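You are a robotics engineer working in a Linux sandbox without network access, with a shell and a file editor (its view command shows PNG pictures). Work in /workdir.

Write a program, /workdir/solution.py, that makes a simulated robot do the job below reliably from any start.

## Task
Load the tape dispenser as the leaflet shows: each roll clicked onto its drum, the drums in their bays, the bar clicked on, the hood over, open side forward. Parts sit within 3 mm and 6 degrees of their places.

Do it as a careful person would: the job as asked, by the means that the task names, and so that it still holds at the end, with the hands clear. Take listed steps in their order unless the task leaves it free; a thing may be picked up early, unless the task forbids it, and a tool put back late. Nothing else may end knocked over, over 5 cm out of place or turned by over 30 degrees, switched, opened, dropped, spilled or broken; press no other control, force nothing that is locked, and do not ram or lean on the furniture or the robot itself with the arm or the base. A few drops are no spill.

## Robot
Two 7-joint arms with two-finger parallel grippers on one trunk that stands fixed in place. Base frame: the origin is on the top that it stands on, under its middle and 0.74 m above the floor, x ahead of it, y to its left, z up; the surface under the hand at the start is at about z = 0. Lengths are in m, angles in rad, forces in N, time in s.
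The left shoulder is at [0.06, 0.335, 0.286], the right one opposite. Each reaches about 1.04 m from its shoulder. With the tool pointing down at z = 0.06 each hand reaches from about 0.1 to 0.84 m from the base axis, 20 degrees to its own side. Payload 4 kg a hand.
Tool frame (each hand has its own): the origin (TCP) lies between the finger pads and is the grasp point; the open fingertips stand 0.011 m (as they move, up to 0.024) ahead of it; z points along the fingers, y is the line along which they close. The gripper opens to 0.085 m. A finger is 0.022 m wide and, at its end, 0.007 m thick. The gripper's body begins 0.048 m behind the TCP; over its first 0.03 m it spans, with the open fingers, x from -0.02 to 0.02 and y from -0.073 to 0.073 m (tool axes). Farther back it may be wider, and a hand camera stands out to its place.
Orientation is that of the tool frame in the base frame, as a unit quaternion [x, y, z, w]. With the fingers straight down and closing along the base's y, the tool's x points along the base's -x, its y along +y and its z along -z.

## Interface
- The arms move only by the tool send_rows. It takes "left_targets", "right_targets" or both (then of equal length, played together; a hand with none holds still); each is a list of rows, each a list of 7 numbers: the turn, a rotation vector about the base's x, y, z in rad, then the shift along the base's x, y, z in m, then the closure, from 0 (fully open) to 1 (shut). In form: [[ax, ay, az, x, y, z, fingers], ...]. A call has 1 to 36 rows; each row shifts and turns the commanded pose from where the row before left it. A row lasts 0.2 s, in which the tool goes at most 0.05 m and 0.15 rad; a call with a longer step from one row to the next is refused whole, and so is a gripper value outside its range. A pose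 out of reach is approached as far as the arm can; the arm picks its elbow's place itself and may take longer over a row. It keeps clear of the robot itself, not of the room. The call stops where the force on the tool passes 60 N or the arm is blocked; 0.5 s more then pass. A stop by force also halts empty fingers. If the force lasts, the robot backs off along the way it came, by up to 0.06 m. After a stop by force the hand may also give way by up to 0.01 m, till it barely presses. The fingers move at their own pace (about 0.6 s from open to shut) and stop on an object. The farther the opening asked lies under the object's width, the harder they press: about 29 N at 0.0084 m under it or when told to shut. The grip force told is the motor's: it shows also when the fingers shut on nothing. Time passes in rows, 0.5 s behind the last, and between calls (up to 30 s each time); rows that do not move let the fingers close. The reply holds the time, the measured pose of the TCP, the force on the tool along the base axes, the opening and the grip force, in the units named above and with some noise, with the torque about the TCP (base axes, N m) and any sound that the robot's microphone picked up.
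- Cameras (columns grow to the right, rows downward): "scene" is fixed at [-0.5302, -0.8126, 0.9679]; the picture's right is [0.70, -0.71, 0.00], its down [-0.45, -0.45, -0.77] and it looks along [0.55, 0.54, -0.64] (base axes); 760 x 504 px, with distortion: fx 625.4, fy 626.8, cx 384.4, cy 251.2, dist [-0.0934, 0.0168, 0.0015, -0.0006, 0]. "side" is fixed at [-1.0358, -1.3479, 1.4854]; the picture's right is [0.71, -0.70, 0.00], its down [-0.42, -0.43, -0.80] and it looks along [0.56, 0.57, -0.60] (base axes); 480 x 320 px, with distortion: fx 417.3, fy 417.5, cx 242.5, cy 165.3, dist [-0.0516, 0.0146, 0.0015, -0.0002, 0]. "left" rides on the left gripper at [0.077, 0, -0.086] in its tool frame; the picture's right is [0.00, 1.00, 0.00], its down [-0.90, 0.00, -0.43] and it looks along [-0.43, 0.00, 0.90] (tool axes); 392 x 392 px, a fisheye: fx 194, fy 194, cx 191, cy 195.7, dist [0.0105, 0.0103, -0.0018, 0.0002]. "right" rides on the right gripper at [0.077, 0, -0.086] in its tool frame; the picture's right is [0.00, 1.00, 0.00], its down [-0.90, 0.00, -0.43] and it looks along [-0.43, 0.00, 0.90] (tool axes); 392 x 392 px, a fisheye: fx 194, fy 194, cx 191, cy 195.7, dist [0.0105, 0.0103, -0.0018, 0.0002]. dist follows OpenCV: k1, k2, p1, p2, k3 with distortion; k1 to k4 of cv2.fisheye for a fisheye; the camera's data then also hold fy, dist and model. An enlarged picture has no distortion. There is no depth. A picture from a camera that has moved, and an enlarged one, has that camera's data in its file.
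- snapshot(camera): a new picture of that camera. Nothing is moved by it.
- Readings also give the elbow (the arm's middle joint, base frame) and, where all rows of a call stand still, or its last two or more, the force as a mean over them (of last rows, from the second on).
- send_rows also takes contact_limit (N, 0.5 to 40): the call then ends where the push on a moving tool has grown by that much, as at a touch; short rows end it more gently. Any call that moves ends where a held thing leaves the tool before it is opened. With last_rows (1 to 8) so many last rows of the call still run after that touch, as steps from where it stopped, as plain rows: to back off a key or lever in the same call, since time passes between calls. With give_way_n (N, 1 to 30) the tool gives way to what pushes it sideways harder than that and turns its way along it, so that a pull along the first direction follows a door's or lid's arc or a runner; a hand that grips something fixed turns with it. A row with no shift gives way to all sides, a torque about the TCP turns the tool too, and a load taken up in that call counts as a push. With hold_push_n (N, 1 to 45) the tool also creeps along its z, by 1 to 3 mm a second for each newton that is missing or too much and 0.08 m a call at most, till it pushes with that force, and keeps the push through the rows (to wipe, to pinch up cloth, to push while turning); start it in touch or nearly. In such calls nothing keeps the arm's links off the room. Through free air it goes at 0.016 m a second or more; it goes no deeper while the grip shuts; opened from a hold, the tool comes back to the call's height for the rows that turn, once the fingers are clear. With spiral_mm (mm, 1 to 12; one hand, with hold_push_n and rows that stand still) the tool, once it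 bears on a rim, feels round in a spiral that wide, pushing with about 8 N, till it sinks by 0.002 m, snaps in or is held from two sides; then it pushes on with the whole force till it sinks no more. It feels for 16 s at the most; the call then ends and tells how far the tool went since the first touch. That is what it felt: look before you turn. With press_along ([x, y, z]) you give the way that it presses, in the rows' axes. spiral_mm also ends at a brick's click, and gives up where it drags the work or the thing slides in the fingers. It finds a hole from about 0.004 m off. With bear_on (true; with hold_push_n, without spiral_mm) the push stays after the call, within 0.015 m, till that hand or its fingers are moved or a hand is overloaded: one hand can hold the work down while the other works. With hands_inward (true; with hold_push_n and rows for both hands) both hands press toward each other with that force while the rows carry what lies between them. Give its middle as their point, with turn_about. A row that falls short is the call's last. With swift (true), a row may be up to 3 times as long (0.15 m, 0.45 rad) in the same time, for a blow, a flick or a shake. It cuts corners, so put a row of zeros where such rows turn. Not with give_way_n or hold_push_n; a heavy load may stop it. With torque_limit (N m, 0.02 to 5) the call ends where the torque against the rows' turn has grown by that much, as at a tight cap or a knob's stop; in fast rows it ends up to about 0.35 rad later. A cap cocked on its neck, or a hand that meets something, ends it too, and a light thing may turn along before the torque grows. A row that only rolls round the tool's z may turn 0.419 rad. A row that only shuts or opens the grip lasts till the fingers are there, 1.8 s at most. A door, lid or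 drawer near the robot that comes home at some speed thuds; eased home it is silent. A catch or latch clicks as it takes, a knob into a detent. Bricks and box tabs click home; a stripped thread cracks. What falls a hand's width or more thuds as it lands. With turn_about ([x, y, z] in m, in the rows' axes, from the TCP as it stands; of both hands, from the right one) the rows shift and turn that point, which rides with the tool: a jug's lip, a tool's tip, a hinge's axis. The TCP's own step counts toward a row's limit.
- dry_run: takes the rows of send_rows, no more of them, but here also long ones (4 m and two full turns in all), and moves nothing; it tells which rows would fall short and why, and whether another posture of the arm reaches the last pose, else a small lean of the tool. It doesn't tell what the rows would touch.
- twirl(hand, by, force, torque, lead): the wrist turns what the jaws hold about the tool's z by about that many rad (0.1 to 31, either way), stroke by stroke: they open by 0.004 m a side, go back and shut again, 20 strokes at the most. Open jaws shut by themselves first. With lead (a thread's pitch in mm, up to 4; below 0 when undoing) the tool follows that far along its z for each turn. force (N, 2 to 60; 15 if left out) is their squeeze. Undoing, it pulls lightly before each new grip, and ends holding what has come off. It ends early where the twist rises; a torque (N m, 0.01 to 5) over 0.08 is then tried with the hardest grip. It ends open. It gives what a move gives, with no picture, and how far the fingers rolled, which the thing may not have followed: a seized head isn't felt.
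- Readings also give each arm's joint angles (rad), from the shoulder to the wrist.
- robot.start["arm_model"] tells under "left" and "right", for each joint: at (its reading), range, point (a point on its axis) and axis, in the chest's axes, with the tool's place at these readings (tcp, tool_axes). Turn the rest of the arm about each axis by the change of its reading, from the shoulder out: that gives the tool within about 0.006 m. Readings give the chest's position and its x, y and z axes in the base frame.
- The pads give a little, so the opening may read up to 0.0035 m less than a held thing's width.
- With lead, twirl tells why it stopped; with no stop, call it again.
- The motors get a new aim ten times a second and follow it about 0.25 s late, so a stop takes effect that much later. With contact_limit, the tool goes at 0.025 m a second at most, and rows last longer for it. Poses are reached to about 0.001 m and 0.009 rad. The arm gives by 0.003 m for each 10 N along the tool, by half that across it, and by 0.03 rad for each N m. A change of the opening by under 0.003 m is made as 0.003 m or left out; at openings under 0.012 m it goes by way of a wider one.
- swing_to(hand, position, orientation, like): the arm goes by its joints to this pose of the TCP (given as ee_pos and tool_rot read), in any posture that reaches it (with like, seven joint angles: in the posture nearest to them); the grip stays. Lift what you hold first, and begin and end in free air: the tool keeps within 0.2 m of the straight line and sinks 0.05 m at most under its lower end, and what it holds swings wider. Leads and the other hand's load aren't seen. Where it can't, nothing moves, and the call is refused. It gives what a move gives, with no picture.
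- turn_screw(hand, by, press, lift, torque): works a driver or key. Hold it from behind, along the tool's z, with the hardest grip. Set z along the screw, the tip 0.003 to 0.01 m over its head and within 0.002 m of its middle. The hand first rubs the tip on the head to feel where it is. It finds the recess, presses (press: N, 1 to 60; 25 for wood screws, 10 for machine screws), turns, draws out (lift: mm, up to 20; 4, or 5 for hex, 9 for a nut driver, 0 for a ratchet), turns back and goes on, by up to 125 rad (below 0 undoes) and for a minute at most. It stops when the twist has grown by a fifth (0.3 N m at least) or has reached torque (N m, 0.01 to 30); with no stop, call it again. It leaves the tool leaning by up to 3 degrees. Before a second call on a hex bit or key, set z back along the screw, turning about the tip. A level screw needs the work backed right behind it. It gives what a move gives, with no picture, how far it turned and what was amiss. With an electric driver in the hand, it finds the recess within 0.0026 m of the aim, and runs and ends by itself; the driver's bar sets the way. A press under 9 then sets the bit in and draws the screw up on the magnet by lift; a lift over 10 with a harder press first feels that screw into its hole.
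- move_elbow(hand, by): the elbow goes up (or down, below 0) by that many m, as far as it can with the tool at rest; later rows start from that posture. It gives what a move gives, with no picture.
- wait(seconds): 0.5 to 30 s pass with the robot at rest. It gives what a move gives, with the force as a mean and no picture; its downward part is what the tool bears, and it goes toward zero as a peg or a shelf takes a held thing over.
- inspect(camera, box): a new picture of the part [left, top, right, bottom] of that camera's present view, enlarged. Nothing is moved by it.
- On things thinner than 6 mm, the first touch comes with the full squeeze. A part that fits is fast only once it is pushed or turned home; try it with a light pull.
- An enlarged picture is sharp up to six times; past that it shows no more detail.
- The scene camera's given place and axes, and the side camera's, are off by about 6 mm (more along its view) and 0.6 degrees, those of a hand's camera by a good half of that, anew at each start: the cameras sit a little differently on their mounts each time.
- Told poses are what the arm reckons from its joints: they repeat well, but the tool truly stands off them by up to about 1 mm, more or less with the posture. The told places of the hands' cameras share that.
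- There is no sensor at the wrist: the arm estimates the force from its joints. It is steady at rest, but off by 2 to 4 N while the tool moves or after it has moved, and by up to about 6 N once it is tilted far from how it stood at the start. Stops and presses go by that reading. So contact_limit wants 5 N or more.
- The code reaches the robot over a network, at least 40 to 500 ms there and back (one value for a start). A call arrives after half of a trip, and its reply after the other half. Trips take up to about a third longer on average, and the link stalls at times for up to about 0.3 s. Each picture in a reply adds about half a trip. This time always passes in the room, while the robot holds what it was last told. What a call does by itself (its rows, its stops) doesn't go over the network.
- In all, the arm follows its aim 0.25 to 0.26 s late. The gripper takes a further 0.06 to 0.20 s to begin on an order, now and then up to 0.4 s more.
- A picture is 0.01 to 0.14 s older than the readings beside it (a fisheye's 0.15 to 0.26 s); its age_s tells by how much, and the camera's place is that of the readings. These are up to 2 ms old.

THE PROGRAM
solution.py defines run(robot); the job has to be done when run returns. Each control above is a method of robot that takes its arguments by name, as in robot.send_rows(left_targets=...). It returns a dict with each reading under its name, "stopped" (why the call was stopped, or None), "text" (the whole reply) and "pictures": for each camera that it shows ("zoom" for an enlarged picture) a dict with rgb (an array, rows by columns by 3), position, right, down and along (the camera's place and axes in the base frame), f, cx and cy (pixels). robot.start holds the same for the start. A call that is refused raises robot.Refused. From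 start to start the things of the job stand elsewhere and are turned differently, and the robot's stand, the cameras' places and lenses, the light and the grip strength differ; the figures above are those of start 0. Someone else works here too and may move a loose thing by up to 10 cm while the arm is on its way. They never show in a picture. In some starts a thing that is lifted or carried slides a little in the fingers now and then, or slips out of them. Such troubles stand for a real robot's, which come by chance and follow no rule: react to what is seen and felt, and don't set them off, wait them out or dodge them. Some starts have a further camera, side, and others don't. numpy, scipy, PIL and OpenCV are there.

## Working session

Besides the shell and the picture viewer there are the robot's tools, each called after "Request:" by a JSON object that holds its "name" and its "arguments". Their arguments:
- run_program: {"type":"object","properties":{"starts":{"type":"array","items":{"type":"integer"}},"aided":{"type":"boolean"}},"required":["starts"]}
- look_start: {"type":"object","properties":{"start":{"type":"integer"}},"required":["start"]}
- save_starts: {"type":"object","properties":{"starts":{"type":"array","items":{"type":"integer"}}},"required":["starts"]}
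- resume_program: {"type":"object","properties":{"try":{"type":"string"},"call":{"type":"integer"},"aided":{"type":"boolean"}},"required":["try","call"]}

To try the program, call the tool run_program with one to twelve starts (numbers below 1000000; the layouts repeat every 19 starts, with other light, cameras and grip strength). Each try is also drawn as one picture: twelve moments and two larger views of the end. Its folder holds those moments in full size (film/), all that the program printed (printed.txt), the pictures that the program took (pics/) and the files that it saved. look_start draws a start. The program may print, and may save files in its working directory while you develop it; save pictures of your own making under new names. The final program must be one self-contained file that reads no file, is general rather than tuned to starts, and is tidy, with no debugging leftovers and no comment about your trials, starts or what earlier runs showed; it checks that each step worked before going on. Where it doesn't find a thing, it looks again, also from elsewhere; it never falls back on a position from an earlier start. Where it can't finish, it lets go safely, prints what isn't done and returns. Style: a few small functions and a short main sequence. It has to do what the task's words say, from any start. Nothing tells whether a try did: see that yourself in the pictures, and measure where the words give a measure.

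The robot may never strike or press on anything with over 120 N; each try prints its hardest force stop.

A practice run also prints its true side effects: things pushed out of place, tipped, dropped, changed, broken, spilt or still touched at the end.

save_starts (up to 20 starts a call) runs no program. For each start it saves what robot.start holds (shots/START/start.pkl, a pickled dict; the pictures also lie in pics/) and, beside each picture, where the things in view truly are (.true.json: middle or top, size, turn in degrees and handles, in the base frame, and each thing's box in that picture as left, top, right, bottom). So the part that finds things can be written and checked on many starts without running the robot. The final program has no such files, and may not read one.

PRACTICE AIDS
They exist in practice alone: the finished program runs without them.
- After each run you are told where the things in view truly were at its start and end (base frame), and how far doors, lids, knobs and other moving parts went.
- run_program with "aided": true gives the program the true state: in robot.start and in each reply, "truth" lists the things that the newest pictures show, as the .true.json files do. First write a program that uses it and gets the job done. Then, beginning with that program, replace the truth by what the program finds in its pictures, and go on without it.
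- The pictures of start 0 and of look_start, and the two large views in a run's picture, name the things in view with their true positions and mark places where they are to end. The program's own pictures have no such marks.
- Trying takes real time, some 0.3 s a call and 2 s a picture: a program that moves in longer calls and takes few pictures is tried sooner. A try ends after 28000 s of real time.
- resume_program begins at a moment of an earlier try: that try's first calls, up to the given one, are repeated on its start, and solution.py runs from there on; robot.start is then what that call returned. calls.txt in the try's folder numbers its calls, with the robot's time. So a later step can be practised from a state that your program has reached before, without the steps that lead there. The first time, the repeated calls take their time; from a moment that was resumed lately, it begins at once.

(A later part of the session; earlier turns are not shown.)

```bash
cd /workdir; cat src/a_shapes.py; cut -c1-170 runs/038_start39/log.txt | head -150
```

```text
"""Loads the tape dispenser: rolls onto drums, drums into their bays, then the bar and the hood.

Every thing has a small solid model. The models are found in the pictures by their edges and
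colours, and the same models keep the arms clear of the things. A pose is a 4 x 4 matrix.
"""
import itertools
from collections import namedtuple
from functools import lru_cache

import cv2
import numpy as np
from scipy.optimize import least_squares
from scipy.sparse.csgraph import dijkstra
from scipy.spatial import ConvexHull, cKDTree
from scipy.spatial.distance import cdist
from scipy.spatial.transform import Rotation

MM = 0.001
DEG = np.pi / 180
X, Y, Z = np.eye(3)
RANDOM = np.random.default_rng(0)


class Trouble(Exception):
    """A step didn't work out."""


class Missing(Trouble):
    """A thing can't be found."""


class Refusal(Trouble):
    """The robot won't do a call."""


# ---------------------------------------------------------------- poses

def frame(shift=(0, 0, 0), turn=(0, 0, 0)):
    """A pose, or a stack of them, from a shift and a rotation vector."""
    shift, turn = np.broadcast_arrays(shift, turn)
    pose = np.zeros((*shift.shape[:-1], 4, 4)) + np.eye(4)
    pose[..., :3, :3] = Rotation.from_rotvec(np.array(turn, float).reshape(-1, 3)).as_matrix().reshape(*turn.shape, 3)
    pose[..., :3, 3] = shift
    return pose


def spin(angle, axis=Z):
    return frame(turn=angle * np.asarray(axis))


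def raised(pose, height):
    return frame(height * Z) @ pose


def axes_frame(y, z, origin=(0, 0, 0)):
    pose = frame(origin)
    pose[:3, :3] = np.column_stack([np.cross(y, z), y, z])
    return pose


def inverse(pose):
    return np.linalg.inv(pose)


def carry(pose, points):
    """The points as one pose, or each of a stack of poses, places them."""
    points = np.asarray(points, float)
    if points.ndim == 1:
        return pose[..., :3, :3] @ points + pose[..., :3, 3]
    return points @ np.swapaxes(pose[..., :3, :3], -1, -2) + pose[..., None, :3, 3]


def unit(v):
    return v / np.maximum(np.linalg.norm(v, axis=-1, keepdims=True), 1e-12)


def turn_between(a, b):
    return Rotation.from_matrix(b[..., :3, :3] @ np.swapaxes(a[..., :3, :3], -1, -2)).as_rotvec()


def apart(a, b):
    """Distance and angle between poses."""
    return (np.linalg.norm(a[..., :3, 3] - b[..., :3, 3], axis=-1),
            np.linalg.norm(turn_between(a, b), axis=-1))


# ---------------------------------------------------------------- solid models (sizes in mm)

def box(x0, x1, y0, y1, z0, z1):
    return np.array(list(itertools.product((x0, x1), (y0, y1), (z0, z1))), float)


def circle(x, y, radius, z, count=24):
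    angle = np.arange(count) * 2 * np.pi / count
    return np.column_stack([x + radius * np.cos(angle), y + radius * np.sin(angle), z + 0 * angle])


def peg(x, y, radius, z0, z1, top=None, count=24):
    return np.vstack([circle(x, y, radius, z0, count), circle(x, y, top or radius, z1, count)])


def slab(x0, x1, outline):
    """An outline in y and z, drawn out along x."""
    return np.array([(x, y, z) for x in (x0, x1) for y, z in outline], float)


def ring_edges(x, y, radius, z):
    points = circle(x, y, radius, z, max(12, int(2 * radius)))
    out = unit(points - (x, y, z))
    return np.stack([points * MM, np.cross(Z, out), 0 * out + Z, out], 1)


def hull_edges(hull, step):
    """Samples along the edges: place, direction and the normals of the two faces."""
    samples = []
    for face, (corners, neighbours) in enumerate(zip(hull.simplices, hull.neighbors)):
        for k, other in enumerate(neighbours):
            n1, n2 = hull.equations[[face, other], :3]
            if face < other and n1 @ n2 < 0.9999:
                a, b = hull.points[np.delete(corners, k)]
                count = max(1, round(np.linalg.norm(b - a) / step))
                samples += [(a + (b - a) * (i + 0.5) / count, unit(b - a), n1, n2) for i in range(count)]
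    return np.array(samples)


def hull_skin(hull, step=4 * MM):
    samples = []
    for a, b, c in hull.points[hull.simplices]:
        count = int(max(np.linalg.norm([b - a, c - a, c - b], axis=1)) / step) + 1
        u, v = np.nonzero(np.add.outer(np.arange(count + 1), np.arange(count + 1)) <= count)
        samples.append(a + np.outer(u / count, b - a) + np.outer(v / count, c - a))
    return np.vstack(samples)


def thinned(points, step):
    """Indices of one point for each cell of a grid."""
    return np.unique(np.floor(points / step + 0.37), axis=0, return_index=True)[1]


def inside(solids, points):
    return np.any([np.all(points @ s[:, :3].T + s[:, 3] < 0, 1) for s in solids], 0)


def hidden(solids, points, eye):
    """Which points have one of the convex solids between them and the eye."""
    covered = np.zeros(len(points), bool)
    for planes in solids:
        height = points @ planes[:, :3].T + planes[:, 3] + 0.3 * MM
        rise = (eye - points) @ planes[:, :3].T
        cross = -height / np.where(np.abs(rise) < 1e-12, 1e-12, rise)
        enter = np.where(rise < 0, cross, 0).max(1).clip(0)
        covered |= enter < np.where(rise > -1e-12, cross, 1).min(1).clip(None, 1)
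    return covered


class Shape:
    """Convex pieces, given by their corners, with rings drawn on them and patches of colour.

    Creases show from every side; edges of round pieces show only as outlines.
    Clear pieces take up room but hide nothing.
    """

    def __init__(self, pieces, paint, rings=(), drawn=None, clear=(), step=3):
        def hulls(corner_sets):
            return [ConvexHull(corners * MM) for corners in corner_sets]

        self.solids = [np.unique(hull.equations.round(7), axis=0) for hull in hulls(pieces)]
        edges = np.concatenate([hull_edges(hull, step * MM) for hull in hulls(drawn or pieces)])
        if not drawn:
            place, _, n1, n2 = edges.transpose(1, 0, 2)
            filled = sum(inside(self.solids, place + 0.4 * MM * (i * n1 + j * n2))
                         for i, j in ((1, -1), (1, 1), (-1, 1)))
            edges = edges[filled % 2 == 0]
        sharp = np.sum(edges[:, 2] * edges[:, 3], 1) < 0.9
        self.creases = np.concatenate([edges[sharp]] + [ring_edges(*ring) for ring in rings])
        self.outlines = edges[~sharp]
        skin = np.vstack([hull_skin(hull) for hull in hulls([*pieces, *clear])])
        self.skin = skin[thinned(skin, 3 * MM)]
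        self.paint = {colour: np.array(points, float) * MM for colour, points in paint.items()}

    def join(self, other, pose):
        """Takes in another shape that sits on this one."""
        def moved(edges):
            return edges @ pose[:3, :3].T + np.outer((1, 0, 0, 0), pose[:3, 3])

        self.creases = np.concatenate([self.creases, moved(other.creases)])
        self.outlines = np.concatenate([self.outlines, moved(other.outlines)])
        self.skin = np.vstack([self.skin, carry(pose, other.skin)])
        self.solids += [planes @ inverse(pose) for planes in other.solids]
        self.paint.update({colour: carry(pose, points) for colour, points in other.paint.items()})
        return self

    def visible(self, eye):
        """The edge samples that show from a place given in the shape's own frame."""
        place, _, n1, n2 = self.outlines.transpose(1, 0, 2)
        grazed = np.sum(n1 * (eye - place), 1) * np.sum(n2 * (eye - place), 1) < 0
        edges = np.concatenate([self.creases, self.outlines[grazed]])
        return edges[~hidden(self.solids, edges[:, 0], eye)]


def lattice(xs, ys, z):
    return list(itertools.product(xs, ys, [z]))


ROLL_WIDTH = {"yellow": 12, "red": 24, "blue": 36}
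BAY_X = {"yellow": -60, "red": -12, "blue": 48}
AXLE_Y, AXLE_Z = 16, 70
ROLL_OUTER, ROLL_INNER, ROLL_SEAT = 45.5, 38, 13
POST_X, POST_Y, POST_Z = 72, -70, 52
PLATE_Z = 14
HOLES_X, HOLE_FLOOR = (-102, 0, 102), 4
QUARTERS = [spin(k * 90 * DEG) for k in range(4)]


def dispenser_shape():
    pieces = [box(-105, 105, -86, 86, 0, PLATE_Z)]
    for x, web in ((-81, (-7, 0)), (-39, (-1.5, 1.5)), (15, (-1.5, 1.5)), (81, (0, 7))):
        for side in (-1, 1):
            outline = ((5.4, PLATE_Z), (36, PLATE_Z), (17, 84), (10.4, 84), (5.4, 76))
            pieces.append(slab(x - 7, x + 7, [(AXLE_Y + side * y, z) for y, z in outline]))
        pieces.append(box(x - 7, x + 7, AXLE_Y - 5.4, AXLE_Y + 5.4, PLATE_Z, 65))
        pieces.append(box(x + web[0], x + web[1], AXLE_Y - 5.4, AXLE_Y + 5.4, 65, 76))
    for side in (-1, 1):
        pieces.append(peg(side * POST_X, POST_Y, 6, PLATE_Z, POST_Z))
        pieces.append(peg(side * POST_X, POST_Y, 2.7, POST_Z, 62))
        pieces += [box(side * 88 - 10, side * 88 + 10, y - 2, y + 2, PLATE_Z, 20) for y in (-42, 74.5)]
    dots = {"yellow": -61, "red": -12, "blue": 49}
    paint = {"teal": lattice(range(-96, 97, 24), (-78, -34, 16, 64), PLATE_Z)}
    return Shape(pieces, paint, rings=[(x, -51, 8.5, PLATE_Z) for x in dots.values()], step=4)


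def drum_pieces(width):
    top = ROLL_SEAT + width
    spoke = slab(-2, 2, ((0, ROLL_SEAT), (37.5, ROLL_SEAT), (37.5, top - 4), (34.5, top), (0, top)))
    arms = [carry(turn, piece) for turn in QUARTERS for piece in (spoke, box(-5, 5, 0, 43, 10, ROLL_SEAT))]
    return [peg(0, 0, 5, 0, top + 13), peg(0, 0, 10, 10, top)] + arms


def drum_paint(colour):
    top = ROLL_SEAT + ROLL_WIDTH[colour]
    spoke = [(r, 0, top - 1) for r in (6, 14, 22, 30)] + [(r, 0, ROLL_SEAT - 1) for r in (22, 38)] + [(0, 0, top + 8)]
    return {colour: [carry(turn, point) for turn in QUARTERS for point in spoke]}


def roll_shape(width):
    rims = [circle(0, 0, r, z) for r in (ROLL_INNER + 0.6, ROLL_OUTER - 0.3) for z in (0.3, width - 0.3)]
    pieces = [np.vstack([rim[[k - 1, k]] for rim in rims]) for k in range(24)]
    paint = {"cream": [*circle(0, 0, 41.7, width, 16), *circle(0, 0, 42.5, 0.15 * width, 16)]}
    return Shape(pieces, paint, rings=[(0, 0, ROLL_INNER, z) for z in (0, width)],
                 drawn=[peg(0, 0, ROLL_OUTER, 0, width, count=64)])


def drum_shape(colour):
    return Shape(drum_pieces(ROLL_WIDTH[colour]), drum_paint(colour), step=2.5)


def loaded_shape(colour, pinch=0.0):
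    """A drum with its roll, which a grip across its faces makes narrower by a share."""
    width = ROLL_WIDTH[colour]
    return drum_shape(colour).join(roll_shape(width * (1 - pinch)), frame((ROLL_SEAT + width * pinch / 2) * MM * Z))


def bar_shape():
    return Shape([box(-88, 88, -8, 8, -6, 6)], {"steel": lattice(range(-56, 57, 14), [0], 6)},
                 rings=[(x, 0, 3.6, z) for x in (-POST_X, POST_X) for z in (-6, 6)])


def hood_shape():
    """Of the clear sheets, only the lid's edges show reliably."""
    knob = [peg(0, 0, 11.5, 112, 115), peg(0, 0, 9.5, 115, 135)]
    walls = [box(-92, 92, -55, 55, 0, 112)]
    lid = [box(x, x + length, -55, 55, 111.9, 112) for x, length in ((-92, 184), (-89, 178))]
    return Shape(knob, {"black": [*circle(0, 0, 4, 132, 6), *circle(0, 0, 4, 122, 6)]},
                 drawn=knob + lid, clear=walls, step=8)


def skirt_shape():
    """The lower edge of the short sheet over the hood's open side."""
    return Shape([box(-89, 89, -52.1, -52, 75, 75.1)], {}, drawn=[box(-89, 89, -52.1, -52, 75, 75.1)], step=12)


def board_shape():
    paint = {"wood": lattice((-140, -70, -35, 35, 70, 140), (-36, -18, 18, 36), PLATE_Z)}
    return Shape([box(-150, 150, -48, 48, 0, PLATE_Z)], paint,
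                 rings=[(x, 0, 5.3, PLATE_Z) for x in HOLES_X], step=5)


def leaflet_shape():
    sheet = [(x, -96 + 148 * k, 265 * k) for x in range(-180, 181, 40) for k in (0.12, 0.36, 0.6, 0.84)]
    return Shape([slab(-210, 210, ((-96, 0), (52, 266), (96, 0)))], {"cream": sheet}, step=10)


def carton_shape():
    return Shape([box(-100, 100, -55, 55, 0, 110)], {"wood": lattice(range(-80, 81, 40), (-40, 0, 40), 110)},
                 step=6)


  530.2 pick 36 mm roll
  530.2 EXP trouble 0 no way to carry the 36 mm roll to its place
  530.2 find blue drum
  530.2 study blue drum [0.36 0.1  0.03]
  530.2 judge 
  530.2  -> judge 0.90 0.90
  530.2  -> study True
  530.2 find 36 mm roll
  530.2 study 36 mm roll [ 0.03 -0.21  0.02]
  530.2 travel right [ 1.46  0.   -0.    2.28 -0.02  1.24  0.43] [ 0.07 -0.21  0.21] 22deg
  541.6  -> travel dq [-0.26  0.01 -0.26 -0.01  0.   -0.   -0.  ]
  541.6 judge 
  541.6  -> judge 0.96 0.96
  541.6  -> study True
  541.6 pick 36 mm roll
  543.1 travel left [ 1.56  0.51  0.    1.67 -0.18  0.74 -2.54] [ 0.03 -0.2   0.18] 15deg
  568.1   hold off [0.18 0.49 0.22] [ 1.52  0.73 -0.05  1.8  -0.26  0.38 -2.43]
  573.7   grip 64.00 65.2/0.1
  577.4 travel left [ 0.57 -0.    0.    2.18  0.3   1.24 -1.34] [0.26 0.31 0.24] 22deg
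  582.6 put 36 mm roll left
  582.6 travel left [ 0.55  0.44  0.    1.72 -0.13  1.2  -0.48] [0.36 0.1  0.19] 14deg
  586.8 locate_load 65.2 0.0
  589.4 sink off [ 0.46  0.09 86.07] [-0.   -0.43 -0.36]
  596.9  -> sink True off [ 0.76  0.29 -1.43] [-0.06 -0.07 -0.  ] F [-1.6, -1.2, 0.0]
  596.9 locate_load 65.2 0.1
  598.0 sink off [-0.1   0.15 15.21] [ 0.13 -0.08 -0.23]
  600.0  -> sink True off [-0.1   0.15 -1.19] [0.07 0.26 0.13] F [-0.9, -0.1, -0.6]
  600.0 sink off [ 0.  0. 26.] [0. 0. 0.]
  602.7  -> sink True off [-0.3 -0.4 -0.3] [-0.   -0.11  0.  ] F [-1.9, -0.1, 2.4]
  607.2   offsets 36 mm roll 3.0 -27.3 0.3
  607.2 EXP 15 left [ 1.16  0.69 -2.38] [0.16 3.62] z 0.7 tilt 0.3
  607.2 pick 36 mm roll
  608.9 travel right [ 1.25  0.51 -0.    1.71  0.67  0.86  1.46] [0.35 0.1  0.19] 30deg
  620.9   hold off [0.29 0.9  0.66] [1.31 0.74 0.08 1.83 0.89 0.59 1.12]
  622.0   grip 64.00 65.2/0.0
  625.7 put 36 mm roll right
  625.7 travel right [1.1  0.97 0.   0.79 0.23 1.83 0.46] [0.36 0.11 0.19] 29deg
  633.0 locate_load 65.2 0.1
  635.7 sink off [-0.47 -0.81 85.33] [ 0.14 -0.12 -0.12]
  643.2  -> sink True off [-0.37 -0.51 -2.07] [ 0.06 -0.04 -0.14] F [0.1, 1.2, -1.3]
  643.2 locate_load 65.2 0.0
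  645.8 sink off [ 0.25 -0.09 14.14] [-0.13 -0.12  0.04]
  647.8  -> sink True off [ 0.35 -0.29 -1.86] [-0.28 -0.11  0.04] F [0.9, 1.5, -2.4]
  647.8 sink off [ 0.  0. 26.] [0. 0. 0.]
  650.5  -> sink True off [0.2 0.5 0.2] [0.18 0.02 0.08] F [-0.2, 0.6, 1.1]
  654.6   offsets 36 mm roll 2.1 -28.0 0.4
  654.6 EXP 30 right [ 2.1  -0.74 -3.14] [-0.13  3.19] z 0.0 tilt 0.4
  654.6 pick 36 mm roll
  655.8 travel right [ 0.97  0.6  -0.    1.41  0.01  1.14  0.58] [0.35 0.1  0.19] 0deg
  663.8   hold off [0.04 0.15 0.37] [ 0.96  0.78 -0.03  1.55  0.04  0.81  0.54]
  664.9   grip 64.00 65.2/0.1
  668.4 travel right [ 0.24 -0.14  0.    2.18  0.37  1.28  0.24] [ 0.26 -0.39  0.27] 22deg
  672.4 put 36 mm roll right
  672.4 travel right [ 0.97  0.6  -0.    1.41  0.01  1.12  0.62] [0.36 0.1  0.19] 1deg
  676.2 locate_load 65.2 0.1
  677.3 sink off [-0.07 -0.28 86.51] [0.14 0.18 0.  ]
  685.1  -> sink True off [ 0.63 -0.28 -0.19] [0.14 0.18 0.  ] F [1.0, -0.4, -1.1]
  685.1 locate_load 65.2 0.0
  687.7 sink off [-0.82 -0.42 17.12] [-0.29 -0.19  0.24]
  689.9  -> sink True off [ 0.08 -0.22 -1.68] [ 0.11  0.22 -0.25] F [0.5, -0.4, -0.5]
  689.9 sink off [ 0.  0. 26.] [0. 0. 0.]
  692.6  -> sink True off [0.4 0.1 0. ] [ 0.   -0.16  0.  ] F [0.9, 0.0, 1.8]
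  696.6   offsets 36 mm roll 0.8 -28.4 0.3
  696.6 EXP 0 right [-0.07 -1.47 -2.94] [0.05 1.43] z -0.4 tilt 0.3
  696.6 pick 36 mm roll
  698.5 travel right [ 0.86  0.73  0.    1.19 -0.19  1.4  -0.78] [0.36 0.1  0.19] 15deg
  709.3   hold off [-0.44 -0.06  0.33] [ 0.85  0.89 -0.02  1.33 -0.19  1.12 -0.73]
  710.3   grip 64.00 65.2/0.1
  714.0 put 36 mm roll right
  714.0 travel right [ 0.86  0.75  0.    1.17 -0.19  1.41 -0.78] [0.36 0.11 0.19] 15deg
  716.1 locate_load 64.4 0.1
  716.1 EXP trouble 15 the 36 mm roll slipped out
  716.1 find blue drum
  716.1 study blue drum [0.36 0.11 0.03]
  716.1 judge 
  716.1  -> judge 0.78 0.78
  716.1  -> study True
  716.1 find 36 mm roll
  716.1 study 36 mm roll [0.36 0.1  0.04]
  716.1 judge 
  716.1  -> judge 0.93 0.93
  716.1  -> study True
  716.1 pick 36 mm roll
  718.1 travel right [ 1.24  0.5  -0.    1.74  0.68  0.82  1.52] [0.36 0.11 0.19] 30deg
  731.2   hold off [ 0.14 -0.12  0.09] [1.33 0.72 0.12 1.87 0.92 0.51 1.16]
  732.1   grip 64.00 64.8/0.1
  735.8 travel right [0.09 0.05 0.   1.98 0.39 1.24 1.63] [ 0.34 -0.42  0.28] 22deg
  740.7 put 36 mm roll right
  740.7 travel right [1.12 0.97 0.   0.79 0.26 1.83 0.52] [0.36 0.11 0.19] 30deg
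  745.9 locate_load 64.0 0.1
  747.8 sink off [ 0.04 -0.27 80.75] [0.05 0.18 0.06]
  755.1  -> sink True off [ 0.04 -0.47 -2.75] [-0.53 -0.11 -0.03] F [0.8, 0.1, -2.3]
  755.1 locate_load 64.0 0.1
  757.0 sink off [-0.06 -0.13 13.26] [ 0.11 -0.13  0.05]
  758.8  -> sink True off [-0.16 -0.43 -0.94] [ 0.03 -0.05  0.03] F [1.5, 0.2, -2.1]
  758.8 sink off [ 0.  0. 26.] [0. 0. 0.]
  761.5  -> sink True off [ 0.4 -0.2 -1. ] [-0.11  0.25  0.02] F [0.7, 0.3, 0.4]
  765.8   offsets 36 mm roll 0.2 -29.3 0.3
  765.8 EXP 30 right [ 3.07 -0.18  2.56] [-0.32  0.74] z -1.3 tilt 0.3
  765.8 pick 36 mm roll
  767.2 travel right [ 0.98  0.61 -0.    1.39  0.01  1.15  0.64] [0.36 0.11 0.19] 1deg
  775.1   hold off [-0.01  0.2  -0.71] [ 0.95  0.78 -0.04  1.54  0.05  0.82  0.61]
  776.3   grip 64.00 64.4/0.1
  780.0 put 36 mm roll right
  780.0 travel right [ 0.97  0.61 -0.    1.4   0.01  1.13  0.68] [0.36 0.11 0.19] 1deg
  781.9 locate_load 64.8 0.1
  783.0 sink off [ 0.01 -0.01 87.21] [0.27 0.15 0.22]
  790.8  -> sink True off [-0.09  0.09 -3.49] [ 0.1   0.31 -0.35] F [1.0, 0.3, -0.8]
  790.8 locate_load 64.8 0.0
  791.9 sink off [-0.17  0.25 13.26] [-0.14 -0.2   0.01]
  793.6  -> sink True off [ 0.03  0.25 -0.94] [-0.15 -0.04  0.01] F [0.2, 0.4, -1.2]
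  793.6 sink off [ 0.  0. 26.] [0. 0. 0.]
  796.4  -> sink True off [ 0.1  0.6 -0.6] [0. 0. 0.] F [0.8, 0.7, 1.7]
  800.4   offsets 36 mm roll 1.2 -28.2 0.4
  800.4 EXP 0 right [-0.49 -0.89 -2.59] [-0.32 -0.22] z -0.2 tilt 0.4
  800.4 pick 36 mm roll
  801.9 travel right [ 1.06  0.77 -0.    1.1   0.15  1.49  0.55] [0.36 0.11 0.19] 15deg
  808.9   hold off [-0.83 -0.76  0.49] [ 1.05  0.92 -0.02  1.26  0.18  1.18  0.5 ]
  810.0   grip 64.00 64.4/0.0
  813.7 travel right [ 0.24 -0.14  0.    2.18  0.37  1.28  0.24] [ 0.26 -0.39  0.27] 22deg
  818.3 put 36 mm roll right
  818.3 travel right [ 1.07  0.76 -0.    1.13  0.15  1.46  0.58] [0.35 0.11 0.19] 15deg
  822.8 locate_load 64.4 0.0
  825.4 sink off [-0.44  0.52 85.58] [ 0.03 -0.08 -0.05]
  833.1  -> sink True off [ 0.06  0.22 -2.02] [-0.13 -0.09 -0.06] F [0.0, -0.1, -1.2]
  833.1 locate_load 64.4 0.1
  835.7 sink off [ 0.48  0.27 15.85] [-0.03 -0.21  0.02]
  837.6  -> sink True off [-0.02 -0.23 -1.55] [-0.03 -0.21  0.02] F [-0.7, 0.9, -1.4]
  837.6 sink off [ 0.  0. 26.] [0. 0. 0.]
  840.6    ! send_rows stopped in row 11 (right hand): the force on the tool changed by as much as was asked; the  
  840.6  -> sink True off [0.  0.5 0.1] [0. 0. 0.] F [0.9, 0.9, 0.5]
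  844.7   offsets 36 mm roll 1.1 -27.1 0.1
  844.7 EXP 15 right [ 0.12 -3.69 -2.01] [1.06 1.3 ] z 0.9 tilt 0.1
  844.7 pick 36 mm roll
  846.1 travel right [ 0.79  0.92 -0.    0.89 -0.32  1.74 -0.67] [0.36 0.11 0.2 ] 30deg
  855.7   hold off [0.5  0.6  0.31] [ 0.79  1.07  0.01  1.01 -0.32  1.49 -0.58]
  856.9   grip 64.00 64.8/0.0
  860.5 put 36 mm roll right
  860.5 travel right [ 0.78  0.94 -0.    0.88 -0.32  1.74 -0.69] [0.36 0.11 0.19] 30deg
  862.5 locate_load 64.0 0.0
  862.5 EXP trouble 30 the 36 mm roll slipped out
  862.5 find blue drum
  862.5 study blue drum [0.36 0.11 0.03]
  862.5 travel right [ 1.02  0.44  0.    1.6  -0.    1.11 -0.39] [0.3  0.06 0.22] 0deg
  866.1 judge 
  866.1  -> judge 0.85 0.85
  866.1  -> study True
  866.1 END cpu 21.333658072
```

```bash
cd /workdir; cat src/g_look.py; cat dev/ev.sh; cat dev/rollstat.py
```

```text
# ---------------------------------------------------------------- looking

# How far a pose may be off: shifts, then turns.
LYING = np.array([5 * MM, 5 * MM, 2.5 * MM, 0.6 * DEG, 0.6 * DEG, 4 * DEG])
LOOSE = np.array([5 * MM, 5 * MM, 5 * MM, 6 * DEG, 6 * DEG, 7 * DEG])
KNOWN = np.array([1.5 * MM, 1.5 * MM, 1.2 * MM, 0.6 * DEG, 0.6 * DEG, 0.8 * DEG])
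IN_HAND = np.array([2.5 * MM, 0.8 * MM, 3 * MM, 2 * DEG, 5 * DEG, 2 * DEG])
TUMBLED = LOOSE * (1, 1, 1, 2.2, 2.2, 1.5)
# Shares of a model's edges that are found in a picture.
GOOD_FIT, FAIR_FIT, SURE_FIT = 0.4, 0.5, 0.72


class Bench:
    """The robot, and what is known of the things on the table."""

    def __init__(self, robot):
        self.robot, self.state = robot, dict(robot.start)
        self.hands = [Hand(self, side) for side in SIDES]
        self.mounts = {camera: np.eye(4) for camera in robot.start["pictures"]}
        self.things = make_things()
        self.floor, self.sounds = 0.3, ""
        self.wide_views = [self.view(picture, camera) for camera, picture in robot.start["pictures"].items()]

    def call(self, name, **arguments):
        try:
            reply = getattr(self.robot, name)(**arguments)
        except self.robot.Refused as refusal:
            raise Refusal(str(refusal)) from refusal
        squeezes = {hand: hand.squeeze for hand in self.hands if hand.load}
        self.state.update(reply)
        self.sounds += str(reply.get("heard") or "")
        for hand, squeeze in squeezes.items():
            hand.track_load(squeeze)
        return reply

    def view(self, picture, camera):
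        body = np.vstack([MAST] + [balls for hand in self.hands for balls in (hand.chain.column, hand.body())])
        return View(picture, camera, self.mounts, body)

    def snapshot(self, camera):
        return self.view(self.call("snapshot", camera=camera)["pictures"][camera], camera)

    def foreseen(self, hand):
        """The view that a hand's camera would give now, without a new picture."""
        place = zip(("right", "down", "along", "position"), (hand.pose @ hand.eye)[:3].T)
        return self.view({**self.robot.start["pictures"][hand.side], **dict(place)}, hand.side)

    def zoom(self, hand, thing, rim=0.014):
        """A picture that is filled by the thing and a rim around it."""
        whole = self.foreseen(hand)
        pixels = whole.project(carry(thing.pose, thing.probes))
        pixels = pixels[pixels[:, 0] > -1e3]
        if len(pixels) > 3:
            half = max(np.ptp(pixels, axis=0).max() / 2 + rim * whole.scale(thing.centre), 30)
            middle = ((pixels.min(0) + pixels.max(0)) / 2).clip(half, whole.size - half)
            if half < 125:
                corners = np.r_[middle - half, middle + half].astype(int).tolist()
                return self.view(self.call("inspect", camera=hand.side, box=corners)["pictures"]["zoom"], hand.side)
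        return self.snapshot(hand.side)

    def wall(self):
        """A plane behind the leaflet, which stands with its back to the wall."""
        pose = self.things["leaflet"].pose
        if pose is None:
            return np.array([0, 0, 1, 1.0])
        normal = -pose[:3, 1]
        offsets = [0.1 - normal @ pose[:3, 3]] + [0.11 - normal @ hand.chain.points[1] for hand in self.hands]
        return np.r_[normal, max(offsets)]

    def unhidden(self, thing, points, eye, through=()):
        """Which points have no other thing in front of them."""
        free = np.ones(len(points), bool)
        for other in self.things.values():
            if other is not thing and other.pose is not None and other not in through:
                back = inverse(other.pose)
                free &= ~hidden(other.shape.solids, carry(back, points), carry(back, eye))
        return free


def match_pose(bench, thing, views, guess, spread, pivot=None, shape=None):
    """The pose near a guess at which a thing fits the views, and the share of its edges that do.

    The pose varies in the axes of the pivot. A seventh value lets a soft ring flatten in the grip.
    """
    shape = shape or thing.shape
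    pivot = frame(carry(guess, thing.middle)) if pivot is None else pivot
    local = inverse(pivot) @ guess
    middle = carry(local, thing.middle)

    def pose_at(values):
        return pivot @ frame(values[:3], values[3:6]) @ local

    def place(values, points):
        points = carry(local, points)
        if len(values) > 6:
            points = middle + (points - middle) * (1, 1 - values[6], 1)
        return carry(pivot @ frame(values[:3], values[3:6]), points)

    def edges_in(values, view):
        eye = view.pose[:3, 3]
        edges = shape.visible(carry(inverse(pose_at(values)), eye))
        edges = edges[view.shows(place(values, edges[:, 0]))]
        return edges[bench.unhidden(thing, place(values, edges[:, 0]), eye)]

    values, share = fit(views, edges_in, place, spread)
    sunk = -MM - carry(pose_at(values), thing.shape.skin)[:, 2].min()
    return raised(pose_at(values), max(sunk, 0) if thing.grasps else 0), share


def best_match(bench, thing, view, spreads, pivot=None, shape=None, heights=(0,)):
    """Corrects a thing's pose, searching ever wider till the fit is sure; tells whether it is there."""
    pose, share = None, GOOD_FIT * thing.clarity
    for (k, spread), height in itertools.product(enumerate(spreads), heights):
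        if share < SURE_FIT:
            found, fitting = match_pose(bench, thing, [view], raised(thing.pose, height), spread, pivot, shape)
            if fitting - 0.04 * k > share:
                pose, share = found, fitting - 0.04 * k
    if pose is not None:
        thing.pose = pose
    return pose is not None


def locate(bench, hand, thing, *spreads, heights=(0,)):
    return best_match(bench, thing, bench.zoom(hand, thing), spreads, heights=heights)


def locate_base(bench, hand, base):
    """Tells whether a base is still in its place, unless the hand hides it from its own camera."""
    return share_in_view(bench, base, base.pose, bench.foreseen(hand)) < 0.15 or locate(bench, hand, base, KNOWN, LYING)


def locate_load(bench, hand):
    """Measures how the load sits in the fingers."""
    thing, view = hand.load, bench.zoom(hand, hand.load)
    hand.check_load()
    pivot = hand.pose @ frame(Z * (tip_reach(hand.opening) - 5 * MM))
    spreads = [IN_HAND * (k, 1, k, 1, k, 1) for k in (1, 3)]
    if thing.soft:
        spreads = [np.r_[spread * (1, 2, 1, 1, 1, 1), 0.03] for spread in spreads]
    found = best_match(bench, thing, view, spreads, pivot, thing.pinched if abs(hand.grip[1, 2]) > 0.9 else None)
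    hand.grip = inverse(hand.pose) @ thing.pose
    hand.check_load(unseen=not found)
    return found


def outlooks(point, distances, eye):
    """Tool poses from which the hand's camera looks at a point."""
    directions = [Z] + [carry(turn @ spin(slope * DEG, Y), Z) for slope in (22, 42) for turn in yaws(40)]
    return np.array([axes_frame(unit(np.cross(d, X)), -d, point + distance * d) @ roll @ frame(-eye[:3, 3])
                     for d in directions for distance in distances for roll in yaws(72)])


def go_look(bench, point, distance, earlier, thing=None, hands=None):
    """Brings a camera to a clear view of a point that differs from the earlier ones."""
    mount = bench.hands[0].eye
    tools = outlooks(point, (distance, 1.45 * distance), mount)
    eyes = carry(tools, mount[:3, 3])
    cost = 2 * np.linalg.norm(eyes - point, axis=1) / distance
    cost += [4 * np.mean(~bench.unhidden(thing, point + 0.03 * np.array([X, Y, -X, -Y]), eye)) for eye in eyes]
    for view in earlier:
        cost += 2.5 * np.exp(-np.sum((eyes - view.pose[:3, 3]) ** 2, 1) / (0.5 * distance) ** 2)
        cost += 1.5 * np.exp(-apart(tools @ mount, view.pose)[1] ** 2)
    choices = []
    for hand in hands or bench.hands:
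        room = Room(hand, other_arm=False)
        effort, joints = room.rate(tools, hand.carried(), least=0.03)
        effort[carry(tools, hand.carried()[:, :3])[..., 2].min(1) < bench.floor + 0.015] = np.inf
        total = cost + 0.5 * effort + 3 * bool(hand.load) + 0.25 * np.abs(joints - hand.joints).max(1)
        choices += [(total[k], hand, joints[k]) for k in np.argsort(total)[:3] if total[k] < np.inf]
    for _, hand, joints in sorted(choices, key=lambda choice: choice[0]):
        load = hand.load
        try:
            travel(hand, joints)
            return hand
        except Trouble:
            if hand.load is not load:
                raise
    return None


def share_in_view(bench, thing, pose, view):
    points = carry(pose, thing.probes)
    return np.mean(view.shows(points, 12) & bench.unhidden(thing, points, view.pose[:3, 3]))


def in_sight(bench, hand, thing):
    view = bench.foreseen(hand)
    ray = view.pose[:3, 3] - thing.centre
    return share_in_view(bench, thing, thing.pose, view) > 0.8 and np.linalg.norm(ray) < 0.6 and unit(ray)[2] > 0.6


def judge(bench, thing, views, spread):
    """The pose and share of a fit, and by how much it beats the thing turned about or its look-alikes."""
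    pose, share = match_pose(bench, thing, views, thing.pose, spread)
    if thing.mark:
        poses = pose, match_pose(bench, thing, views, pose @ spin(np.pi), spread)[0]
        marks = [match_pose(bench, thing, views, pose, KNOWN / 2, shape=thing.mark)[1] for pose in poses]
        pose, share = match_pose(bench, thing, views, poses[np.argmax(marks)], KNOWN)
        return pose, share, np.ptp(marks) / 2
    rivals = [match_pose(bench, thing, views, thing.pose, spread, shape=other.shape)[1]
              for other in bench.things.values() if other.soft and thing.soft and other is not thing
              and not (other.identified and thing.identified)]
    return pose, share, share - max(rivals, default=0)


def study(bench, thing, spread, views=None):
    """Checks a supposed pose of a thing in close views; tells whether it is there."""
    views = views or [bench.zoom(hand, thing) for hand in bench.hands if in_sight(bench, hand, thing)]
    for _ in range(5):
        if len(views) > bool(thing.mark):
            pose, share, lead = judge(bench, thing, views, spread)
            if max(share_in_view(bench, thing, pose, view) for view in views) < 0.4 or thing.mark and pose[2, 2] < 0.5:
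                share = 0
            if share > (FAIR_FIT if len(views) > 1 else SURE_FIT) and lead > 0.1 / len(views):
                thing.pose, thing.sure, thing.identified = pose, True, True
                return True
            if len(views) > 1 and (share < GOOD_FIT * min(1, 0.3 * len(views)) or lead < -0.03):
                break
        if hand := go_look(bench, thing.centre, 0.27, views, thing):
            views.append(bench.zoom(hand, thing))
    return False


def examine(bench, thing):
    """Looks from three sides for a thing that lies near its supposed place, whichever way up."""
    views = []
    for _ in range(3):
        if hand := go_look(bench, thing.centre, 0.27, views, thing):
            views.append(bench.zoom(hand, thing, 0.04))
    count = 3000
    rests = np.array([rest for rest, _ in thing.rests])[RANDOM.integers(len(thing.rests), size=count)]
    poses = frame(0 * Z, RANDOM.uniform(0, 7, (count, 1)) * Z) @ rests
    shifts = (thing.centre - carry(poses, thing.middle)) * (1, 1, 0) + RANDOM.normal(size=(count, 3)) * (0.012, 0.012, 0)
    if thing.grasps:
        poses[::2, :3, :3] = Rotation.random(count // 2, RANDOM).as_matrix()
        shifts[::2] = thing.centre - carry(poses[::2], thing.middle) + RANDOM.normal(size=(count // 2, 3)) * 0.014
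    poses[:, :3, 3] += shifts
    if len(views) > 1:
        guesses = [thing.pose, *rummage(thing.shape, views, poses)]
        thing.pose = max((match_pose(bench, thing, views, pose, LOOSE) for pose in guesses), key=lambda f: f[1])[0]
    return study(bench, thing, LOOSE, views)


def identify(bench, thing, top, heights=()):
    """Tries the likeliest places of a thing in a top view: upright, or fallen onto one of some heights."""
    taken = [other.centre for other in bench.things.values() if other.sure and other.kind == thing.kind]
    rests = [(raised(rest, height), turn) for height in heights for rest, turn in thing.rests]
    found = [(score, pose) for score, pose in top.candidates(thing.shape, rests or thing.rests[:1])
             if all(np.linalg.norm(carry(pose, thing.middle) - centre) > 0.025 for centre in taken)]
    for score, thing.pose in found[:3]:
        if score > 0.3 * found[0][0] and (examine(bench, thing) if heights else study(bench, thing, LYING)):
            return True
    thing.pose = None
    return False


def known_points(bench):
    """Points on the known things, but for those on which others may lie."""
    known = [t for t in bench.things.values() if t.pose is not None and t.name not in ("dispenser", "board", "hood")]
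    return np.vstack([carry(thing.pose, thing.shape.skin) for thing in known] + [-Z])


def sweep(bench, points, distance):
    """Wide pictures of some points, each from a new side."""
    views = []
    for point in points:
        if hand := go_look(bench, point, distance, views):
            views.append(bench.snapshot(hand.side))
    return views


def table_points(bench, offsets):
    return [carry(bench.things["leaflet"].pose, (x, -0.28, 0)) for x in offsets]


def find_nearby(bench, thing):
    if thing.centre[2] < 0.11 and study(bench, thing, LOOSE):
        return True
    spot, thing.pose = thing.centre * (1, 1, 0), None
    top = TopView(sweep(bench, [spot] * 4, 0.36), spot[:2] + [[-0.3], [0.3]], known_points(bench))
    return identify(bench, thing, top, (0, 0.016, 0.04, 0.07) if thing.grasps else (0,))


def find_anywhere(bench, thing):
    views = sweep(bench, table_points(bench, np.arange(-0.6, 0.7, 0.2)), 0.4)
    views += [bench.snapshot(camera) for camera in bench.mounts if camera not in SIDES]
    return identify(bench, thing, TopView(views, TABLE_AREA, known_points(bench)), (0, 0.016))


def find(bench, thing):
    """Looks for a thing that isn't where it was: at that place, near it, then all over the table.

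    If it hasn't moved after all, it is hard to make out, and poorer fits will do from then on.
    """
    last, thing.sure = np.eye(4) if thing.pose is None else thing.pose, False
    if not (thing.pose is not None and find_nearby(bench, thing) or find_anywhere(bench, thing)):
        raise Missing(f"the {thing.name} can't be found")
    thing.pose = max((thing.pose @ twin for twin in thing.twins), key=lambda pose: pose[:3, 2] @ last[:3, 2])
    if apart(last, thing.pose)[0] < 4 * MM:
        thing.clarity = max(0.6, thing.clarity - 0.2)


def calibrate(bench, hand):
    """Finds how the camera sits on the hand, from views of the dispenser; takes wide pictures too."""
    dispenser, views, sightings = bench.things["dispenser"], [], []
    points = dispenser.probes[::5]
    for distance in (0.3, 0.25, 0.36, 0.25, 0.3, 0.25, 0.36, 0.3):
        if len(sightings) < 5 and go_look(bench, dispenser.centre, distance, views, dispenser, [hand]):
            views.append(bench.zoom(hand, dispenser))
            if len(views) < 3:
                bench.wide_views.append(bench.snapshot(hand.side))
            fits = [match_pose(bench, dispenser, views[-1:], dispenser.pose @ turn, LYING * (1, 1, 2, 1, 1, 1))
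                    for turn in QUARTERS[:1 if dispenser.sure else 3:2]]
            pose, share = max(fits, key=lambda f: f[1])
            if share > GOOD_FIT:
                dispenser.pose, dispenser.sure = pose, True
                sightings.append((views[-1].told, carry(inverse(views[-1].pose) @ pose, points)))
    if len(sightings) < 3:
        raise Trouble(f"the {hand.side} camera got no good views of the dispenser")

    def misses(values):
        truth = carry(dispenser.pose @ frame(values[6:9], values[9:]), points)
        mount = frame(values[:3], values[3:6])
        errors = [(carry(told @ mount, seen) - truth).ravel() / len(points) ** 0.5 for told, seen in sightings]
        return np.concatenate([*errors, values[:6] * (0.1, 0.1, 0.1, 0.05, 0.05, 0.05)]) / MM

    values = least_squares(misses, np.zeros(12), loss="soft_l1", f_scale=0.1).x
    bench.mounts[hand.side] = frame(values[:3], values[3:6])
    dispenser.pose = dispenser.pose @ frame(values[6:9], values[9:])


def look_round(bench):
    """Takes wide pictures from high up, with the wrists turned three ways."""
    for hand in bench.hands:
        hand.move(raised(hand.pose, max(0.35 - hand.pose[2, 3], 0.01)))
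    for hand in bench.hands:
        out = (hand.pose[:3, 3] - hand.chain.points[0])[:2]
        joints = hand.chain.facing(np.arctan2(out[1], out[0]).clip(-1.2, 1.2), 0.12, 1.3)[0]
        for roll in np.array([2.1, 0, -2.1]) * (1 if hand.joints[6] > 0 else -1):
            joints[6] = roll
            travel(hand, joints)
            bench.wide_views.append(bench.snapshot(hand.side))


def get_bearings(bench):
    """Finds the leaflet and the dispenser, and calibrates both hand cameras."""
    look_round(bench)
    top = TopView(bench.wide_views, TABLE_AREA, -Z[None])
    views = [view for view in bench.wide_views if view.camera in SIDES]
    for thing in (bench.things["leaflet"], bench.things["dispenser"]):
        fits = [match_pose(bench, thing, views, pose, LYING) for _, pose in top.candidates(thing.shape, thing.rests)]
        if not fits:
            raise Missing(f"the {thing.name} can't be found")
        thing.pose, thing.sure = max(fits, key=lambda f: f[1])[0], False
    bench.floor = 0.155
    for hand in bench.hands:
        calibrate(bench, hand)


def survey(bench):
    """Finds the things on the table that aren't known yet."""
    things, carton = bench.things, bench.things["carton"]
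    bench.wide_views += sweep(bench, table_points(bench, (-0.55, -0.4, 0.5)), 0.4)
    top = TopView(bench.wide_views, TABLE_AREA, known_points(bench))
    for score, pose in top.candidates(carton.shape, carton.rests)[:1]:
        carton.pose = pose if score > 0.15 else None
    loose = [t for t in things.values() if t.pose is None and t is not carton and not t.pinched]
    for thing in [t for t in loose if not identify(bench, t, top)]:
        find(bench, thing)
    bench.floor = 0.145


#!/bin/bash
# ev.sh RUN: events of each start
for d in /workdir/runs/$1*; do echo "== ${d##*/}"; grep -E 'DROP|PRINT|MOVED|Traceback|Error|END|examine|-> study' $d/log.txt | awk -v t0=${2:-0} '$1>=t0' | sed 's/; trying again//; s/ -> study//; s/PRINT //; s/  */ /g' | awk '{ if ($2=="True"||$2=="False") {if (last!="") printf " %s", substr($2,1,1)} else {printf "\n%s", substr($0,1,90); last=$2} }'; echo; done
import glob,re,sys,numpy as np
for d in sorted(sum([glob.glob('/workdir/runs/'+p+'_*') for p in sys.argv[1:]],[])):
    try: L=open(d+'/log.txt').read().split('\n')
    except: continue
    out=[]
    for i,l in enumerate(L):
        m=re.search(r' put (\d+) mm roll (\w+)',l)
        if not m: continue
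        sink=rel=None; fr=fd=None; tl=''; sq=''
        for k in L[i+1:i+60]:
            if ' travel' in k and not tl: tl=k.split()[-1]
            if 'locate_load' in k: sq=k.split()[-1]
            if '-> sink' in k: sink=re.search(r'off \[([^\]]*)\]',k).group(1).split()
            if 'fit#' in k and rel is None:
                e=re.search(r'err \[([^\]]*)\]',k)
                if e:
                    e=np.array(e.group(1).split(),float)
                    if 'roll' in k: fr=e
                    elif 'drum' in k: fd=e
            if ' width' in k and sink and rel is None: rel=k.split()[3]
            if 'PRINT' in k: out.append(f'{m.group(1)} TROUBLE'); break
            if 'offsets' in k:
                o=k.split()[-3:]
                mis=np.linalg.norm((fr-fd)[:2]) if fr is not None and fd is not None else -1
                out.append(f"{m.group(1)}{m.group(2)[0]} {tl} sq{sq} mis{mis:.1f} z{float(sink[2]):.0f} xy{np.hypot(float(sink[0]),float(sink[1])):.1f} {rel} -> dz{o[1]} {o[2]}deg{' <<<' if float(o[2])>4 else ''}"); break
    print(d.split('/')[-1]); [print('   ',o) for o in out]
```

```bash
cd /workdir; cat dev/hook.py; cat mk.sh; grep -n "FINGER_STEP\|PAD_HALF\|def tip_reach" -A1 src/b_arm.py | head -20
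```

```text
# ======== development hook ========
import time as _t, pickle as _pk, traceback as _tb, os as _os
_L=open('log.txt','w'); _S=dict(n=0,truth={},bench=None)
np.set_printoptions(suppress=True,linewidth=200,precision=2)
def _log(*a):
    b=_S['bench']; _L.write(f"{b.state['clock'] if b else 0:7.1f} "+' '.join(str(x) for x in a)+'\n'); _L.flush()
_print=print; _R=np.random.default_rng(); _DROP=None
#DROP
def print(*a):
    _log('PRINT',*a); _S['np']=_S.get('np',0)+1
    if _S['np']<=(0 if _DROP else 4): _print(f"{_S['bench'].state['clock']:.0f}",*a)
    if _S['np']>(24 if _DROP else 14): raise RuntimeError('too many troubles')
_call=Bench.call
def _c(self,name,**k):
    _S['bench']=self
    with open('state.pkl','ab') as f:
        if not _S.get('dumped'):
            _S['dumped']=1; st=dict(self.robot.start); st['pictures']={c:{**p,'rgb':p['rgb'].shape} for c,p in st['pictures'].items()}; _pk.dump(st,f)
        _pk.dump(dict(clock=self.state['clock'],things={n:(t.pose,t.sure) for n,t in self.things.items()},mounts=dict(self.mounts),floor=self.floor,
            hands=[(h.asked,h.load and h.load.name,h.grip,h.width) for h in self.hands]),f)
    try: r=_call(self,name,**k)
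    except Refusal as e: _log('REFUSED',name,k.get('hand'),np.round(k.get('like',[]),2),str(e)[:100]); raise
    for t in r.get('truth') or []:
        o=_S['truth'].get(t['name']); _S['truth'][t['name']]=t
        if o and 'centre' in t and any(w in t['name'] for w in('board','dispenser','leaflet','carton')) and np.linalg.norm(np.subtract(t['centre'],o['centre']))>.0018: _log('  MOVED',t['name'],(np.subtract(t['centre'],o['centre']))*1000)
    for h in self.hands:
        if h.load and not h.other.load and _S.get('drop',{}).get(h.load.name) is not None and name!='inspect':
            _S['drop'][h.load.name]-=1
            if _S['drop'][h.load.name]<0:
                _S['drop'][h.load.name]=None; _log('DROP',h.load.name,h.load.centre,f'{np.degrees(np.arccos(h.load.pose[2,2])):.0f}deg')
                self.state.update(self.robot.send_rows(**{h.side+'_targets':[[0]*6+[1-min(OPEN,h.opening+.014)/OPEN]]*3+[[0]*6+[1-h.asked/OPEN]]*4}))
    ex=[l for l in r['text'].split('\n') if l and not l.startswith(('clock','left_','right_','chest','left joints allow','right joints allow','left joints','right joints','stopped in','heard'))] if name in('send_rows','swing_to') else []
    if r.get('stopped') or r.get('heard') or ex: _log('   !',name,(r.get('stopped') or '')[:90],r.get('heard') or '',' | '.join(ex)[:200])
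    return r
Bench.call=_c
_TN={'12 mm roll':'narrow','24 mm roll':'medium','36 mm roll':'wide'}
def _truth(thing):
    key=_TN.get(thing.name,thing.name.replace('loaded ',''))
    for n,t in _S['truth'].items():
        if key in n: return t
_mp=match_pose
def match_pose(bench,thing,views,guess,spread,pivot=None,shape=None):
    t0=_t.process_time(); pose,share=_mp(bench,thing,views,guess,spread,pivot,shape); _S['n']+=1; t=_truth(thing); e=''
    if t: e=f"err {(carry(pose,thing.middle)-t['centre'])*1000} tilt {np.degrees(np.arccos(np.clip(pose[2,2],-1,1))):.1f}/{t['tilt']} yaw {np.degrees(np.arctan2(pose[1,0],pose[0,0])):.1f}/{t['yaw']}"
    _log(f"  fit#{_S['n']} {thing.name}{'*' if shape else ''} {views[-1].camera[0]}{len(views)} share {share:.2f} d {(carry(pose,thing.middle)-carry(guess,thing.middle))*1000} {np.degrees(apart(pose,guess)[1]):.1f}deg",e,f'{_t.process_time()-t0:.1f}s')
    v=views[-1]; sh=shape or thing.shape; ed=sh.visible(carry(inverse(pose),v.pose[:3,3])); p=carry(pose,ed[:,0]); p=p[v.shows(p)]; p=p[bench.unhidden(thing,p,v.pose[:3,3])]
    im=cv2.resize(v.rgb[:,:,::-1],None,fx=1.5,fy=1.5,interpolation=cv2.INTER_CUBIC)
    for u in v.project(p): cv2.circle(im,tuple(np.round(((u+.5)*1.5-.5)*16).astype(int)),11,(0,255,0),-1,cv2.LINE_AA,4)
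    cv2.imwrite(f"f{_S['n']:03}.jpg",im)
    with open('fits.pkl','ab') as f:
        _pk.dump(dict(n=_S['n'],name=thing.name,guess=guess,spread=spread,pivot=pivot,pose=pose,share=share,rival=shape is not None,truth=t,things={k:x.pose for k,x in bench.things.items()},mounts=dict(bench.mounts),
          views=[{k:(cv2.imencode('.png',x)[1] if k=='rgb' else x) for k,x in vars(w).items() if k not in('cache','mounts')} for w in views]),f)
    return pose,share
def _wrap(name,show=lambda *a,**k:'',after=lambda r,*a,**k:''):
    f=globals()[name]
    def g(*a,**k):
        if name!='follow': _log(name,show(*a,**k))
        t0=_t.process_time(); r=f(*a,**k); x=after(r,*a,**k)
        if x: _log(' ->',name,x)
        return r
    globals()[name]=g
def _tilt(p): return f'{np.degrees(np.arccos(np.clip(-p[2,2],-1,1))):.0f}deg'
_wrap('locate_load',lambda b,h:f'{h.opening*1000:.1f} {h.squeeze}')
_wrap('travel',lambda h,g,**k:f"{h.side} {g} {h.chain.forward(g)[0][0,:3,3]} {_tilt(h.chain.forward(g)[0][0])}",lambda r,h,g,**k:f'dq {h.joints-g}' if np.abs(h.joints-g).max()>0.25 else '')
_wrap('follow',lambda h,g:h.side,lambda r,*a:'' if r else 'NO WAY'); _wrap('pick',lambda b,t,g:t.name); _wrap('hand_over',lambda b,h,g:h.side); _wrap('find',lambda b,t:t.name)
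_wrap('put',lambda b,h,g,*a:f'{h.load.name} {h.side}'); _wrap('set_down',lambda b,h,*a:h.side)
_wrap('press',lambda b,d,*a:d.name,lambda r,*a:f'click {r}'); _wrap('calibrate',lambda b,h:h.side,lambda r,b,h:f"{b.mounts[h.side][:3,3]*1000} {turn_between(np.eye(4),b.mounts[h.side])/DEG}")
_wrap('sink',lambda h,t,s:f'off {(h.pose-t)[:3,3]*1000} {turn_between(t,h.pose)/DEG}',lambda r,h,t,s:f"{r} off {(h.pose-t)[:3,3]*1000} {turn_between(t,h.pose)/DEG} F {h.reading('ft_force')}")
_wrap('study',lambda b,t,*a:f'{t.name} {t.centre}',lambda r,*a:str(r)); _wrap('examine',lambda b,t:f'{t.name} {t.centre}'); _wrap('judge',lambda *a:'',lambda r,*a:f'{r[1]:.2f} {r[2]:.2f}')
_off=offsets
def offsets(t,g):
    r=_off(t,g); _log(f'  offsets {t.name} {r[0]*1000:.1f} {r[1]*1000:.1f} {r[2]/DEG:.1f}'); return r
_th=Hand.take_hold
def _t2(self,t,g):
    _log('  hold off',carry(inverse(t.pose@g.tool),self.pose[:3,3])*1000,self.joints)
    _th(self,t,g)
    if t.soft: _log(f'  grip {self.asked*1000:.2f} {self.opening*1000:.1f}/{self.squeeze}')
    if _DROP and t.name not in _S.setdefault('drop',{}) and _R.uniform()<_DROP(t): _S['drop'][t.name]=int(_R.integers(2,8))
Hand.take_hold=_t2
_so=Hand.set_opening
def _s2(self,o):
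    a=(self.opening,self.squeeze); _so(self,o)
    if self.squeeze>0.5 or a[1]>0.5: _log(f'  width {self.side} {a[0]*1000:.1f}/{a[1]} -> {self.opening*1000:.1f}/{self.squeeze}')
Hand.set_opening=_s2
_cand=TopView.candidates
def _c2(self,*a,**k):
    t0=_t.process_time(); r=_cand(self,*a,**k); _log('  cands',[(round(s,3),*p[:2,3].round(2).tolist()) for s,p in r[:4]],f'{_t.process_time()-t0:.1f}s'); return r
TopView.candidates=_c2
_run=run
def run(robot):
    for t in robot.start.get('truth') or []: _S['truth'][t['name']]=t
    try: _run(robot)
    except Exception as e: _log(_tb.format_exc()); _print('EXC',repr(e))
    _print('troubles',_S.get('np',0))
    _log('END cpu',_t.process_time())
#!/bin/bash
cd /workdir; if [ "$1" = final ]; then cat src/*.py > solution.py; else cat src/*.py dev/hook.py > solution.py; fi
if [ "$1" = drop ]; then sed -i "s/^#DROP/_DROP=lambda t: $2/" solution.py; fi
python3 -m py_compile solution.py && (python3 -m pyflakes solution.py 2>/dev/null | head); wc -l solution.py
5:FINGER_STEP = OPEN / 255
6:PAD_HALF = 0.011
7-
--
9:def tip_reach(opening):
10-    """How far the fingertips stand ahead of the TCP."""
```

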